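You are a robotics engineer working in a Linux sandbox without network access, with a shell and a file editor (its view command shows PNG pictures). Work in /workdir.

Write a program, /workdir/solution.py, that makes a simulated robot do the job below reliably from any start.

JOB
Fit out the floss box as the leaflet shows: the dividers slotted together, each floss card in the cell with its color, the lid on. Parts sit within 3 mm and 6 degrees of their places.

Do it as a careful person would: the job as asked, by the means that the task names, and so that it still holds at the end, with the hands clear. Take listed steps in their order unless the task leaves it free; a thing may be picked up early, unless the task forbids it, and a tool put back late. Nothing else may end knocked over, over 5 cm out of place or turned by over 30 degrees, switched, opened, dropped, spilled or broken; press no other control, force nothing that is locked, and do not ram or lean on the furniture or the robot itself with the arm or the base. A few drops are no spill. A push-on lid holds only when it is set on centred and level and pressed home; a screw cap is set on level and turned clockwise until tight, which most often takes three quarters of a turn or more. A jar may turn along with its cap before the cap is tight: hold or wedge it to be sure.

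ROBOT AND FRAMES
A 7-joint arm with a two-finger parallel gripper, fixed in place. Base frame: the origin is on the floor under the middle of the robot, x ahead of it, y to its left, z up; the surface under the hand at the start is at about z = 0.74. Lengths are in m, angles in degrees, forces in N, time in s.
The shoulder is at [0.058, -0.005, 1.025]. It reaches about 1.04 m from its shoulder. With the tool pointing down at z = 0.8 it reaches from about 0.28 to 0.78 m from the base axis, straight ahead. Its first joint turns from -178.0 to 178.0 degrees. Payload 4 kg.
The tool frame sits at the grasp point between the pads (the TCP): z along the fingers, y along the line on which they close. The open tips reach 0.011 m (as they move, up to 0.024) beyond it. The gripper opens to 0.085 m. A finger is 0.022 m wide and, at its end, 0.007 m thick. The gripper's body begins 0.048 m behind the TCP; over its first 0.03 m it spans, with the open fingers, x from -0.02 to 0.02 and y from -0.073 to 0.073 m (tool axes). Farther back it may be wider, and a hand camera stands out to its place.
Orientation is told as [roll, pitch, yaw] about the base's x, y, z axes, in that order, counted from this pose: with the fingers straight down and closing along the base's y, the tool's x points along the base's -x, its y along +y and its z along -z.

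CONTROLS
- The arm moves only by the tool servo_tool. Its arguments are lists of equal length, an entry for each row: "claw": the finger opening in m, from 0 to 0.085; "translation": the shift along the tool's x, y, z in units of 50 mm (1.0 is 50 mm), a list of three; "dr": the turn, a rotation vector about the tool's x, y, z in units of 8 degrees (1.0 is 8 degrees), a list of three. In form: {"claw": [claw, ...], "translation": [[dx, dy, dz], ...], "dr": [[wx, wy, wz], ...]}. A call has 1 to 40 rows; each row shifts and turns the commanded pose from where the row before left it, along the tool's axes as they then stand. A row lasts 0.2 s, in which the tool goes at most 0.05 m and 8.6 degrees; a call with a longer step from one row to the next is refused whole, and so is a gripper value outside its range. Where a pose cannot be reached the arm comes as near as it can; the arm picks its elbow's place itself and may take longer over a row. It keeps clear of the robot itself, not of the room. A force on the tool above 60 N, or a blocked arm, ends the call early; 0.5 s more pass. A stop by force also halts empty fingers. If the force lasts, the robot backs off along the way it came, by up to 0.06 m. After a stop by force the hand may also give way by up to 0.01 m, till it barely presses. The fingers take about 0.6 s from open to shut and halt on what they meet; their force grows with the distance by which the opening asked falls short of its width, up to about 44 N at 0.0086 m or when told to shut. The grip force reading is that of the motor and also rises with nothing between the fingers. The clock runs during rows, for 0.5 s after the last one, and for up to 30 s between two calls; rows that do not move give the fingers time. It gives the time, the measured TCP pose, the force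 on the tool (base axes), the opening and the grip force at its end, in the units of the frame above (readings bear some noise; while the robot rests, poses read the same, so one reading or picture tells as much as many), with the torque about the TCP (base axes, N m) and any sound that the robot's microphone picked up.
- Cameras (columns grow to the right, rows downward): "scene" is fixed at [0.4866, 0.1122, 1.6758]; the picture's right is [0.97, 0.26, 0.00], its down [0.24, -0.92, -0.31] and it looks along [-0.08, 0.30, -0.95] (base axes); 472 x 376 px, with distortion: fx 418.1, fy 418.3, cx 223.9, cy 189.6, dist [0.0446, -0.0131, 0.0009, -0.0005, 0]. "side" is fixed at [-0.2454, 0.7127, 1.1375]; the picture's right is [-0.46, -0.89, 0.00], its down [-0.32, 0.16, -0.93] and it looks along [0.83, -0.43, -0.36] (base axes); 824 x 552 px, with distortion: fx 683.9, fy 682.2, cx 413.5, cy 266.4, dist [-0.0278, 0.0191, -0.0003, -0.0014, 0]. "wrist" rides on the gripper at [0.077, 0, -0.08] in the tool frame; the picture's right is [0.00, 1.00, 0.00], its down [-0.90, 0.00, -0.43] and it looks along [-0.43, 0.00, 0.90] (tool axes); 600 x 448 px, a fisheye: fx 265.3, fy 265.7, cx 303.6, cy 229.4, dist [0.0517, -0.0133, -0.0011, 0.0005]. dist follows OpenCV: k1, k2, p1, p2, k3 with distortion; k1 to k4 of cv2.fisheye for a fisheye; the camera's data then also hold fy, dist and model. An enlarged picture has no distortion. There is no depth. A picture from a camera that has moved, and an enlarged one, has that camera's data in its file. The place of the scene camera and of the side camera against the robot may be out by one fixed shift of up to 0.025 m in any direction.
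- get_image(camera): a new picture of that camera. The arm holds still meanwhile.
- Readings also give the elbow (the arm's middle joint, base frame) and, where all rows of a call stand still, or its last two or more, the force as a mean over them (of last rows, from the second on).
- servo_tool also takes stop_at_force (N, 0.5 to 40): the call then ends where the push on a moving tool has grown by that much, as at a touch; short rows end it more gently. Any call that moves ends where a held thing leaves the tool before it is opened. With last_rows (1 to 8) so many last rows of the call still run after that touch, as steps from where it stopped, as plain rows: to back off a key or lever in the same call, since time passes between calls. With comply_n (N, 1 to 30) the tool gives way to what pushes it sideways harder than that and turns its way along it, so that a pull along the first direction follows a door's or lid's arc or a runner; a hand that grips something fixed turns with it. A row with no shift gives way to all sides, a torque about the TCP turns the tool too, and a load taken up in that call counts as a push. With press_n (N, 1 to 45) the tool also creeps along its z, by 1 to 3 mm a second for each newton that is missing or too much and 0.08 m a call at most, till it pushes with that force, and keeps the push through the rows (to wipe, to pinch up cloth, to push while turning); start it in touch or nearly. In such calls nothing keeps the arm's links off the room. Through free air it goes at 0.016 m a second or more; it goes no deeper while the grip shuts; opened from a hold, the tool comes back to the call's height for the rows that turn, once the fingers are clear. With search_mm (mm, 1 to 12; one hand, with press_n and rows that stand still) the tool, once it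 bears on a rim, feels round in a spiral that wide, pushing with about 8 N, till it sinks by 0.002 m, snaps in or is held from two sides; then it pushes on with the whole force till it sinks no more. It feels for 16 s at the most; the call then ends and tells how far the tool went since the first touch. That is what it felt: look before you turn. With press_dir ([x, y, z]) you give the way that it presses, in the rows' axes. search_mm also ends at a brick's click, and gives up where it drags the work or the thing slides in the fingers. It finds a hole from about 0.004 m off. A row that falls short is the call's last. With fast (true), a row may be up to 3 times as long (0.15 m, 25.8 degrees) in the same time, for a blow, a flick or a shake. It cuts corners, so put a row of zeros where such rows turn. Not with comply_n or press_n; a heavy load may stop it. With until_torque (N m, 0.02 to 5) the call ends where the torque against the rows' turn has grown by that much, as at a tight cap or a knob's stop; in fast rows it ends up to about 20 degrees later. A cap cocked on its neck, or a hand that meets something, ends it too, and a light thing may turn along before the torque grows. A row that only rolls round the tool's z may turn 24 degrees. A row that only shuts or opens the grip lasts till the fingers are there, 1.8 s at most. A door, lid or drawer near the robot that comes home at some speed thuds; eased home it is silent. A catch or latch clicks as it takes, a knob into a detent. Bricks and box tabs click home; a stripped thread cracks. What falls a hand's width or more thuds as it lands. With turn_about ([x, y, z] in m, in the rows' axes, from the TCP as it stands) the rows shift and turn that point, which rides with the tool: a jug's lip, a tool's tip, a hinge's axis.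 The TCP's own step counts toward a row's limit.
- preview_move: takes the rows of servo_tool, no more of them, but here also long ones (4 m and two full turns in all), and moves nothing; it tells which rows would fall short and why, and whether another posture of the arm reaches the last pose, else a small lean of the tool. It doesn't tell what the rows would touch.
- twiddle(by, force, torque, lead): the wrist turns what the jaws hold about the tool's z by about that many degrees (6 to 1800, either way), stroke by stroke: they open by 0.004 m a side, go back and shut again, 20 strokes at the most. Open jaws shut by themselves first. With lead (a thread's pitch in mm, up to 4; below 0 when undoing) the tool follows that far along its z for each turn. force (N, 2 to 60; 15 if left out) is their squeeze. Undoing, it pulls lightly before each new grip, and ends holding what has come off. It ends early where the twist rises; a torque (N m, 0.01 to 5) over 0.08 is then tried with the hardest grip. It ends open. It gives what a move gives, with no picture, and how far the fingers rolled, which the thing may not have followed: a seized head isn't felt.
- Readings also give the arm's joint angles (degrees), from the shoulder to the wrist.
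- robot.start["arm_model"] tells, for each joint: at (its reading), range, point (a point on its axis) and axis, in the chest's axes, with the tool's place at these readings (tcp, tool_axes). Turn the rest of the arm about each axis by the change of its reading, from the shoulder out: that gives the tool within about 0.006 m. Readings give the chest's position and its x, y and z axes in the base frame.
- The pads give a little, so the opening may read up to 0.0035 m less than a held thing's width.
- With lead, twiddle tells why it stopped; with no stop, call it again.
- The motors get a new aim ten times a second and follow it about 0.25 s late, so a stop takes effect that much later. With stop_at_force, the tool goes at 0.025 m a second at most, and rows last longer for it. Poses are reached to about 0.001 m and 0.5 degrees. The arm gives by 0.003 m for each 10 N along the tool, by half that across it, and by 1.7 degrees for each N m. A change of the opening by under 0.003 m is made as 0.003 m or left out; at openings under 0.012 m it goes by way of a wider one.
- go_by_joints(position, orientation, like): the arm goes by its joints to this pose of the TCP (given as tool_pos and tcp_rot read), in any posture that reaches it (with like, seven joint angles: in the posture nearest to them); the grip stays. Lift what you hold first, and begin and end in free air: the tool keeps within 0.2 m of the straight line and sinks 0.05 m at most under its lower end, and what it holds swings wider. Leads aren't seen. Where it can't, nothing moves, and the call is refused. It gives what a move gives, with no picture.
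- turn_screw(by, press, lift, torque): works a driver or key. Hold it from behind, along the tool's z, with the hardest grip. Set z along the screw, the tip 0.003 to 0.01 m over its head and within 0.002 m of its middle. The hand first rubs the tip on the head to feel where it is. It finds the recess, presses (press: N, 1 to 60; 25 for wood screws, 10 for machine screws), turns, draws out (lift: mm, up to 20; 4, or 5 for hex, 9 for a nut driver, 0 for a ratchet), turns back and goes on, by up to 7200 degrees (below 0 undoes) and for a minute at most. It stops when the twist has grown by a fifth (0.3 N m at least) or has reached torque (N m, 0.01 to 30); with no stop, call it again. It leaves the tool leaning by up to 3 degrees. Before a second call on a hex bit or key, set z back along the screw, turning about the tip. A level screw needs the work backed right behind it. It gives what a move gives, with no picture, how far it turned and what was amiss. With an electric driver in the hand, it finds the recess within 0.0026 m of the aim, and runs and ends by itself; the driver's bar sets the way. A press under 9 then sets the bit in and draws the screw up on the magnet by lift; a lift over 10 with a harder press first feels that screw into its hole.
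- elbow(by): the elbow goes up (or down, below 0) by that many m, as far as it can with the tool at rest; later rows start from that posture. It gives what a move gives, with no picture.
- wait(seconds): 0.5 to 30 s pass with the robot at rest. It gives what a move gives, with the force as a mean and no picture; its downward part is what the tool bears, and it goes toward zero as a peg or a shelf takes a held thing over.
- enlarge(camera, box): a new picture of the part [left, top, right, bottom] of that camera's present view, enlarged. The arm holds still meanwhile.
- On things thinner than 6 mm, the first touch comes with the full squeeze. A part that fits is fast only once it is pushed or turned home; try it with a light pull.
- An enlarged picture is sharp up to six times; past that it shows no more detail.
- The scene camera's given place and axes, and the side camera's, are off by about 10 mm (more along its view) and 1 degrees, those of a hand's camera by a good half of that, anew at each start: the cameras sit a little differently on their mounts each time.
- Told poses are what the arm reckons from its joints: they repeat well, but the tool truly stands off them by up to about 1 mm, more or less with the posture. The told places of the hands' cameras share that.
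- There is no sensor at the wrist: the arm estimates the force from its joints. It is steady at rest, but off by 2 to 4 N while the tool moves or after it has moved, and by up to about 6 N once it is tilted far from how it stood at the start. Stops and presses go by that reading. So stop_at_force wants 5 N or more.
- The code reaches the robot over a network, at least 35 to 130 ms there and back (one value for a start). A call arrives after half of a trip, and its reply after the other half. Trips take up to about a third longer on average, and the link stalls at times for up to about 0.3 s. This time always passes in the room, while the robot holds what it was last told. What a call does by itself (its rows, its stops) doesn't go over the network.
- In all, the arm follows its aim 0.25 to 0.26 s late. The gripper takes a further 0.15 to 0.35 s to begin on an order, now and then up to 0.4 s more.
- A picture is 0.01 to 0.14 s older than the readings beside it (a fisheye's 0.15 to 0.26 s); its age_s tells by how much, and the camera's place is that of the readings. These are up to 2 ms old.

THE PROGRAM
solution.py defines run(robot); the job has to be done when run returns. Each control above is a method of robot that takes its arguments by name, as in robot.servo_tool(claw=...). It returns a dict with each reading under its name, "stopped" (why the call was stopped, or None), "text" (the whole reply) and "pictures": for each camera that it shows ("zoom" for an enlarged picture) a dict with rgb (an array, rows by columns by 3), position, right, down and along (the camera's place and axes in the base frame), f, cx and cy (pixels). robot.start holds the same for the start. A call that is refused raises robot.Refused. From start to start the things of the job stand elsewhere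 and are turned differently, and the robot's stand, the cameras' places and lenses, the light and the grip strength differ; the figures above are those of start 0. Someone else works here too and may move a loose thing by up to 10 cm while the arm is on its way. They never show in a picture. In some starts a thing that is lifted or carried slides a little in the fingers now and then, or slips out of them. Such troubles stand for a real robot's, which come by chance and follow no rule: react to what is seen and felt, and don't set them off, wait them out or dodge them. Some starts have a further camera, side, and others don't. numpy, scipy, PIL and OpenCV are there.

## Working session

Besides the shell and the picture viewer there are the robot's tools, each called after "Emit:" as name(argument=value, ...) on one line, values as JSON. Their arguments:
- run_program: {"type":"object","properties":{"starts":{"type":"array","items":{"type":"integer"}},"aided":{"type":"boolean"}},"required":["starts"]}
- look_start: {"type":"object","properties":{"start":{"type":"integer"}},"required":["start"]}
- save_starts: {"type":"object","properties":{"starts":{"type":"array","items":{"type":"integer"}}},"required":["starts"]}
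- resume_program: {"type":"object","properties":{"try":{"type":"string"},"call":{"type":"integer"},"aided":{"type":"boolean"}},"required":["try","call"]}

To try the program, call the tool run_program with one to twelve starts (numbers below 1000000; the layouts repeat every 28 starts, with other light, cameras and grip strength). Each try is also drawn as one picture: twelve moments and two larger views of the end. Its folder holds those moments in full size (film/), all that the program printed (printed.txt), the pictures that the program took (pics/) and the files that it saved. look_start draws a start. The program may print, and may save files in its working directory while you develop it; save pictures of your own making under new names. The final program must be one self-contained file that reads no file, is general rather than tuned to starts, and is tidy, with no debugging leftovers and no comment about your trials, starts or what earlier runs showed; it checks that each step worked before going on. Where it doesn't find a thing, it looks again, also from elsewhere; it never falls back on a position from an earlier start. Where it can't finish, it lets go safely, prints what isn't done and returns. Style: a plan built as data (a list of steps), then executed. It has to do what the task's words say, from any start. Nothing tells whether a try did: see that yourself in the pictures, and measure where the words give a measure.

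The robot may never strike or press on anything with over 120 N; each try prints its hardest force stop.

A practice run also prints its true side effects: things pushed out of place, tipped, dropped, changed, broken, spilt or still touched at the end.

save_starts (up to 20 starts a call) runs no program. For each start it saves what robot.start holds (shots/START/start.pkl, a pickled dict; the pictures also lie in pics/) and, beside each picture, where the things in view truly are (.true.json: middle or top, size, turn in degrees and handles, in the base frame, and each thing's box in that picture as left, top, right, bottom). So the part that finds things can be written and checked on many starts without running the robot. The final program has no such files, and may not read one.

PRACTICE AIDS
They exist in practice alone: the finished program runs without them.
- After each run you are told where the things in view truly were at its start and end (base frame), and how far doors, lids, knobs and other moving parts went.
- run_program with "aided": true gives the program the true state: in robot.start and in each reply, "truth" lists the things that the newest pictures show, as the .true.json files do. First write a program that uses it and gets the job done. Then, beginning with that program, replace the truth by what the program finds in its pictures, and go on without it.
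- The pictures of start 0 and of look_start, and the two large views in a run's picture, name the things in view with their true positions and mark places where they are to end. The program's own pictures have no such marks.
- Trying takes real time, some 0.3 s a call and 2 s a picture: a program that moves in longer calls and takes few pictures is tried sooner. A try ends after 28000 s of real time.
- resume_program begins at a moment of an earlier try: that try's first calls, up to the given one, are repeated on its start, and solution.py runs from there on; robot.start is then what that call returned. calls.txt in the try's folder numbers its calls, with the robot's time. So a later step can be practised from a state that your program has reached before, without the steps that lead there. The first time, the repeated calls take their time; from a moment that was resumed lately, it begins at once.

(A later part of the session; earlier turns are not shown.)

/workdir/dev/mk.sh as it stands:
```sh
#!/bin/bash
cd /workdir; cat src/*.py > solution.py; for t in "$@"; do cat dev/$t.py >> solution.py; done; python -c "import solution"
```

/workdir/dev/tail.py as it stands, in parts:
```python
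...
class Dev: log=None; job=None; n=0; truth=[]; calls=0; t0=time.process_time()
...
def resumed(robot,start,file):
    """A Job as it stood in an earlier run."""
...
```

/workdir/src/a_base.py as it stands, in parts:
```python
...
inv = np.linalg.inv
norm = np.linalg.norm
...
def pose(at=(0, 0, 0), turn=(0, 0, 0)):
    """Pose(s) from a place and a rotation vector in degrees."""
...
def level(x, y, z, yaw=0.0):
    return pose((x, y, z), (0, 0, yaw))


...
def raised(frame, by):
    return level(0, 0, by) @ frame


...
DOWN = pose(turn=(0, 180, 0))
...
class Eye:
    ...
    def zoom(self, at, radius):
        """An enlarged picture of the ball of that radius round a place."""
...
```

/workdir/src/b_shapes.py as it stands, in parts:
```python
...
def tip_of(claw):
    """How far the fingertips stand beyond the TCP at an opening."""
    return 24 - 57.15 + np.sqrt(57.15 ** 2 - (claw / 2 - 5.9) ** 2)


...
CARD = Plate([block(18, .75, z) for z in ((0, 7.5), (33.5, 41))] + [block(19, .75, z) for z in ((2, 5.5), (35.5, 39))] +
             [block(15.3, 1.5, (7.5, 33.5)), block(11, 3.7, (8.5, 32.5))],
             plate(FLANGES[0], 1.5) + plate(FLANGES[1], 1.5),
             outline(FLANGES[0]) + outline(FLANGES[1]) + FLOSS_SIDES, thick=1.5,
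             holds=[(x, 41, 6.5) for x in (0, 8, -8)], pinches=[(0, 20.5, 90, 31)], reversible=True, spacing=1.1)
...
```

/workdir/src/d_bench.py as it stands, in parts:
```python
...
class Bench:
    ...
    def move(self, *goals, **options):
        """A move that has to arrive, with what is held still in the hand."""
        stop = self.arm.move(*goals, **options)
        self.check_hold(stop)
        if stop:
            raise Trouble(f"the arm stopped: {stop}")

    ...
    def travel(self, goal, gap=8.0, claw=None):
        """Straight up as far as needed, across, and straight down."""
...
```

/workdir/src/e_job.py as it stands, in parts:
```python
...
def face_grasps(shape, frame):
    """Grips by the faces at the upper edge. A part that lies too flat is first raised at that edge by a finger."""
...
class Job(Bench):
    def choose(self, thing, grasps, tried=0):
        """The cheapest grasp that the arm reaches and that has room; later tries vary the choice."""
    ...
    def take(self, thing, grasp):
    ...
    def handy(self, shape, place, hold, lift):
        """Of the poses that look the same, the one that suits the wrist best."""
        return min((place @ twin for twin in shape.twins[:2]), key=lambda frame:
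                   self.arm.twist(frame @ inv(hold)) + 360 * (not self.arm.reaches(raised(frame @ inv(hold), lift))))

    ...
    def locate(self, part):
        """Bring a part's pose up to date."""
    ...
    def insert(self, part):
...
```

```bash
cd /workdir && cat > dev/x2.py <<'E'
def run(robot):
    j=resumed(robot,7,'014_start7/s136.pkl'); part=j.parts[6]; a=j.arm
    j.travel(raised(a.aim,20))
    def tilt():
        j.eye.zoom(part.middle,80); t=min((x for x in Dev.truth if x['name']=='floss card'),key=lambda x:norm(np.multiply(x['centre'],1000)-part.middle)); return t['tilt']
    def rows(cl,mv=0):
        r=robot.servo_tool(claw=[c/1000 for c in cl],translation=[[0,0,mv*(-1)**k] for k in range(len(cl))],dr=[[0,0,0]]*len(cl)); dt=r['time']-a.reading['time']; a.reading=r; a.claw=cl[-1]; return f'{dt:.1f}s w{a.width:.1f}'
    out={}
    V={'none':lambda:'', '4':lambda:rows([4]), '5.5':lambda:rows([5.5]), '5.5mv':lambda:rows([5.5]*4,0.001), 'ramp':lambda:rows([1,2,3,4,5,5],0.001), '7':lambda:rows([7]), '3.1':lambda:rows([3.1])}
    for rep in range(3):
      for name,f in V.items():
        for _ in range(3):
            if tilt()<=2: break
            j.locate(part); g=j.choose(part,face_grasps(CARD,part.pose)); j.take(part,g); j.insert(part); j.travel(raised(a.aim,15))
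        grip=pose((0,0,41))@DOWN@pose((0,0,8-tip_of(2)))
        T=j.handy(CARD,j.box.pose@level(-17,32.5,0,90),inv(grip),0)@grip
        j.move(raised(T,20),claw=0,rest=5); j.move(raised(T,3),step=5); j.move(T,step=2); s=f(); a.move(raised(T,30),step=4)
        out.setdefault(name,[]).append(f'{s} tilt {tilt()}')
    for k in out: print(k,out[k])
E
dev/mk.sh tail x2
```

```text
(no output)
```

Emit:
resume_program(try="014_start7", call=136, aided=true)

```text
start 7: the program ran to its end; ended at 625 s after 313 calls; force stops 0; side effects: none; picture: runs/020_start7/film.png
truly, at the start (base frame, m): floss box middle [0.435, 0.378, 0.758], turned -45.0 degrees; comb strip middle [0.584, 0.109, 0.762], turned 45.0 degrees; comb strip middle [0.613, 0.08, 0.762], turned 45.0 degrees; tab divider middle [0.464, 0.229, 0.769], turned -45.0 degrees; tab divider middle [0.493, 0.2, 0.769], turned -45.0 degrees; tab divider middle [0.523, 0.17, 0.769], turned -45.0 degrees; tab divider middle [0.553, 0.14, 0.769], turned -45.0 degrees; floss card middle [0.302, 0.571, 0.77], turned -45.0 degrees; floss card middle [0.202, 0.536, 0.77], turned -45.0 degrees; floss card middle [0.367, 0.506, 0.77], turned -45.0 degrees; floss card middle [0.237, 0.636, 0.77], turned -45.0 degrees; floss card middle [0.267, 0.471, 0.77], turned -45.0 degrees; floss card middle [0.234, 0.504, 0.77], turned -45.0 degrees; floss card middle [0.334, 0.538, 0.77], turned -45.0 degrees; floss card middle [0.299, 0.439, 0.77], turned -45.0 degrees; floss card middle [0.269, 0.603, 0.77], turned -45.0 degrees
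truly, at the end (base frame, m): floss box middle [0.433, 0.381, 0.758], turned -44.0 degrees; comb strip middle [0.44, 0.388, 0.76], turned 136.0 degrees; comb strip middle [0.425, 0.374, 0.76], turned 136.0 degrees; tab divider middle [0.414, 0.399, 0.767], turned -47.0 degrees; tab divider middle [0.427, 0.387, 0.767], turned -46.0 degrees; tab divider middle [0.439, 0.375, 0.767], turned -46.0 degrees; tab divider middle [0.451, 0.363, 0.768], turned -46.0 degrees; floss card middle [0.429, 0.43, 0.769], turned -44.0 degrees; floss card middle [0.202, 0.536, 0.77], turned -45.0 degrees; floss card middle [0.367, 0.506, 0.77], turned -45.0 degrees; floss card middle [0.237, 0.636, 0.77], turned -45.0 degrees; floss card middle [0.267, 0.471, 0.77], turned -45.0 degrees; floss card middle [0.234, 0.504, 0.77], turned -45.0 degrees; floss card middle [0.334, 0.538, 0.77], turned -45.0 degrees; floss card middle [0.299, 0.439, 0.77], turned -45.0 degrees; floss card middle [0.269, 0.603, 0.77], turned -45.0 degrees
none [' tilt 0', ' tilt 0', ' tilt 0']
4 ['1.2s w3.9 tilt 7', '1.2s w3.9 tilt 7', '1.3s w3.9 tilt 7']
5.5 ['1.2s w5.9 tilt 0', '1.2s w5.9 tilt 0', '1.2s w5.9 tilt 9']
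5.5mv ['1.8s w5.9 tilt 0', '1.8s w5.9 tilt 6', '1.8s w5.9 tilt 5']
ramp ['2.2s w3.9 tilt 7', '2.2s w3.5 tilt 2', '1.8s w4.7 tilt 6']
7 ['1.3s w8.2 tilt 0', '1.2s w8.2 tilt 6', '1.2s w8.2 tilt 7']
3.1 ['1.5s w3.9 tilt 6', '1.3s w3.9 tilt 7', '1.5s w3.9 tilt 6']
```

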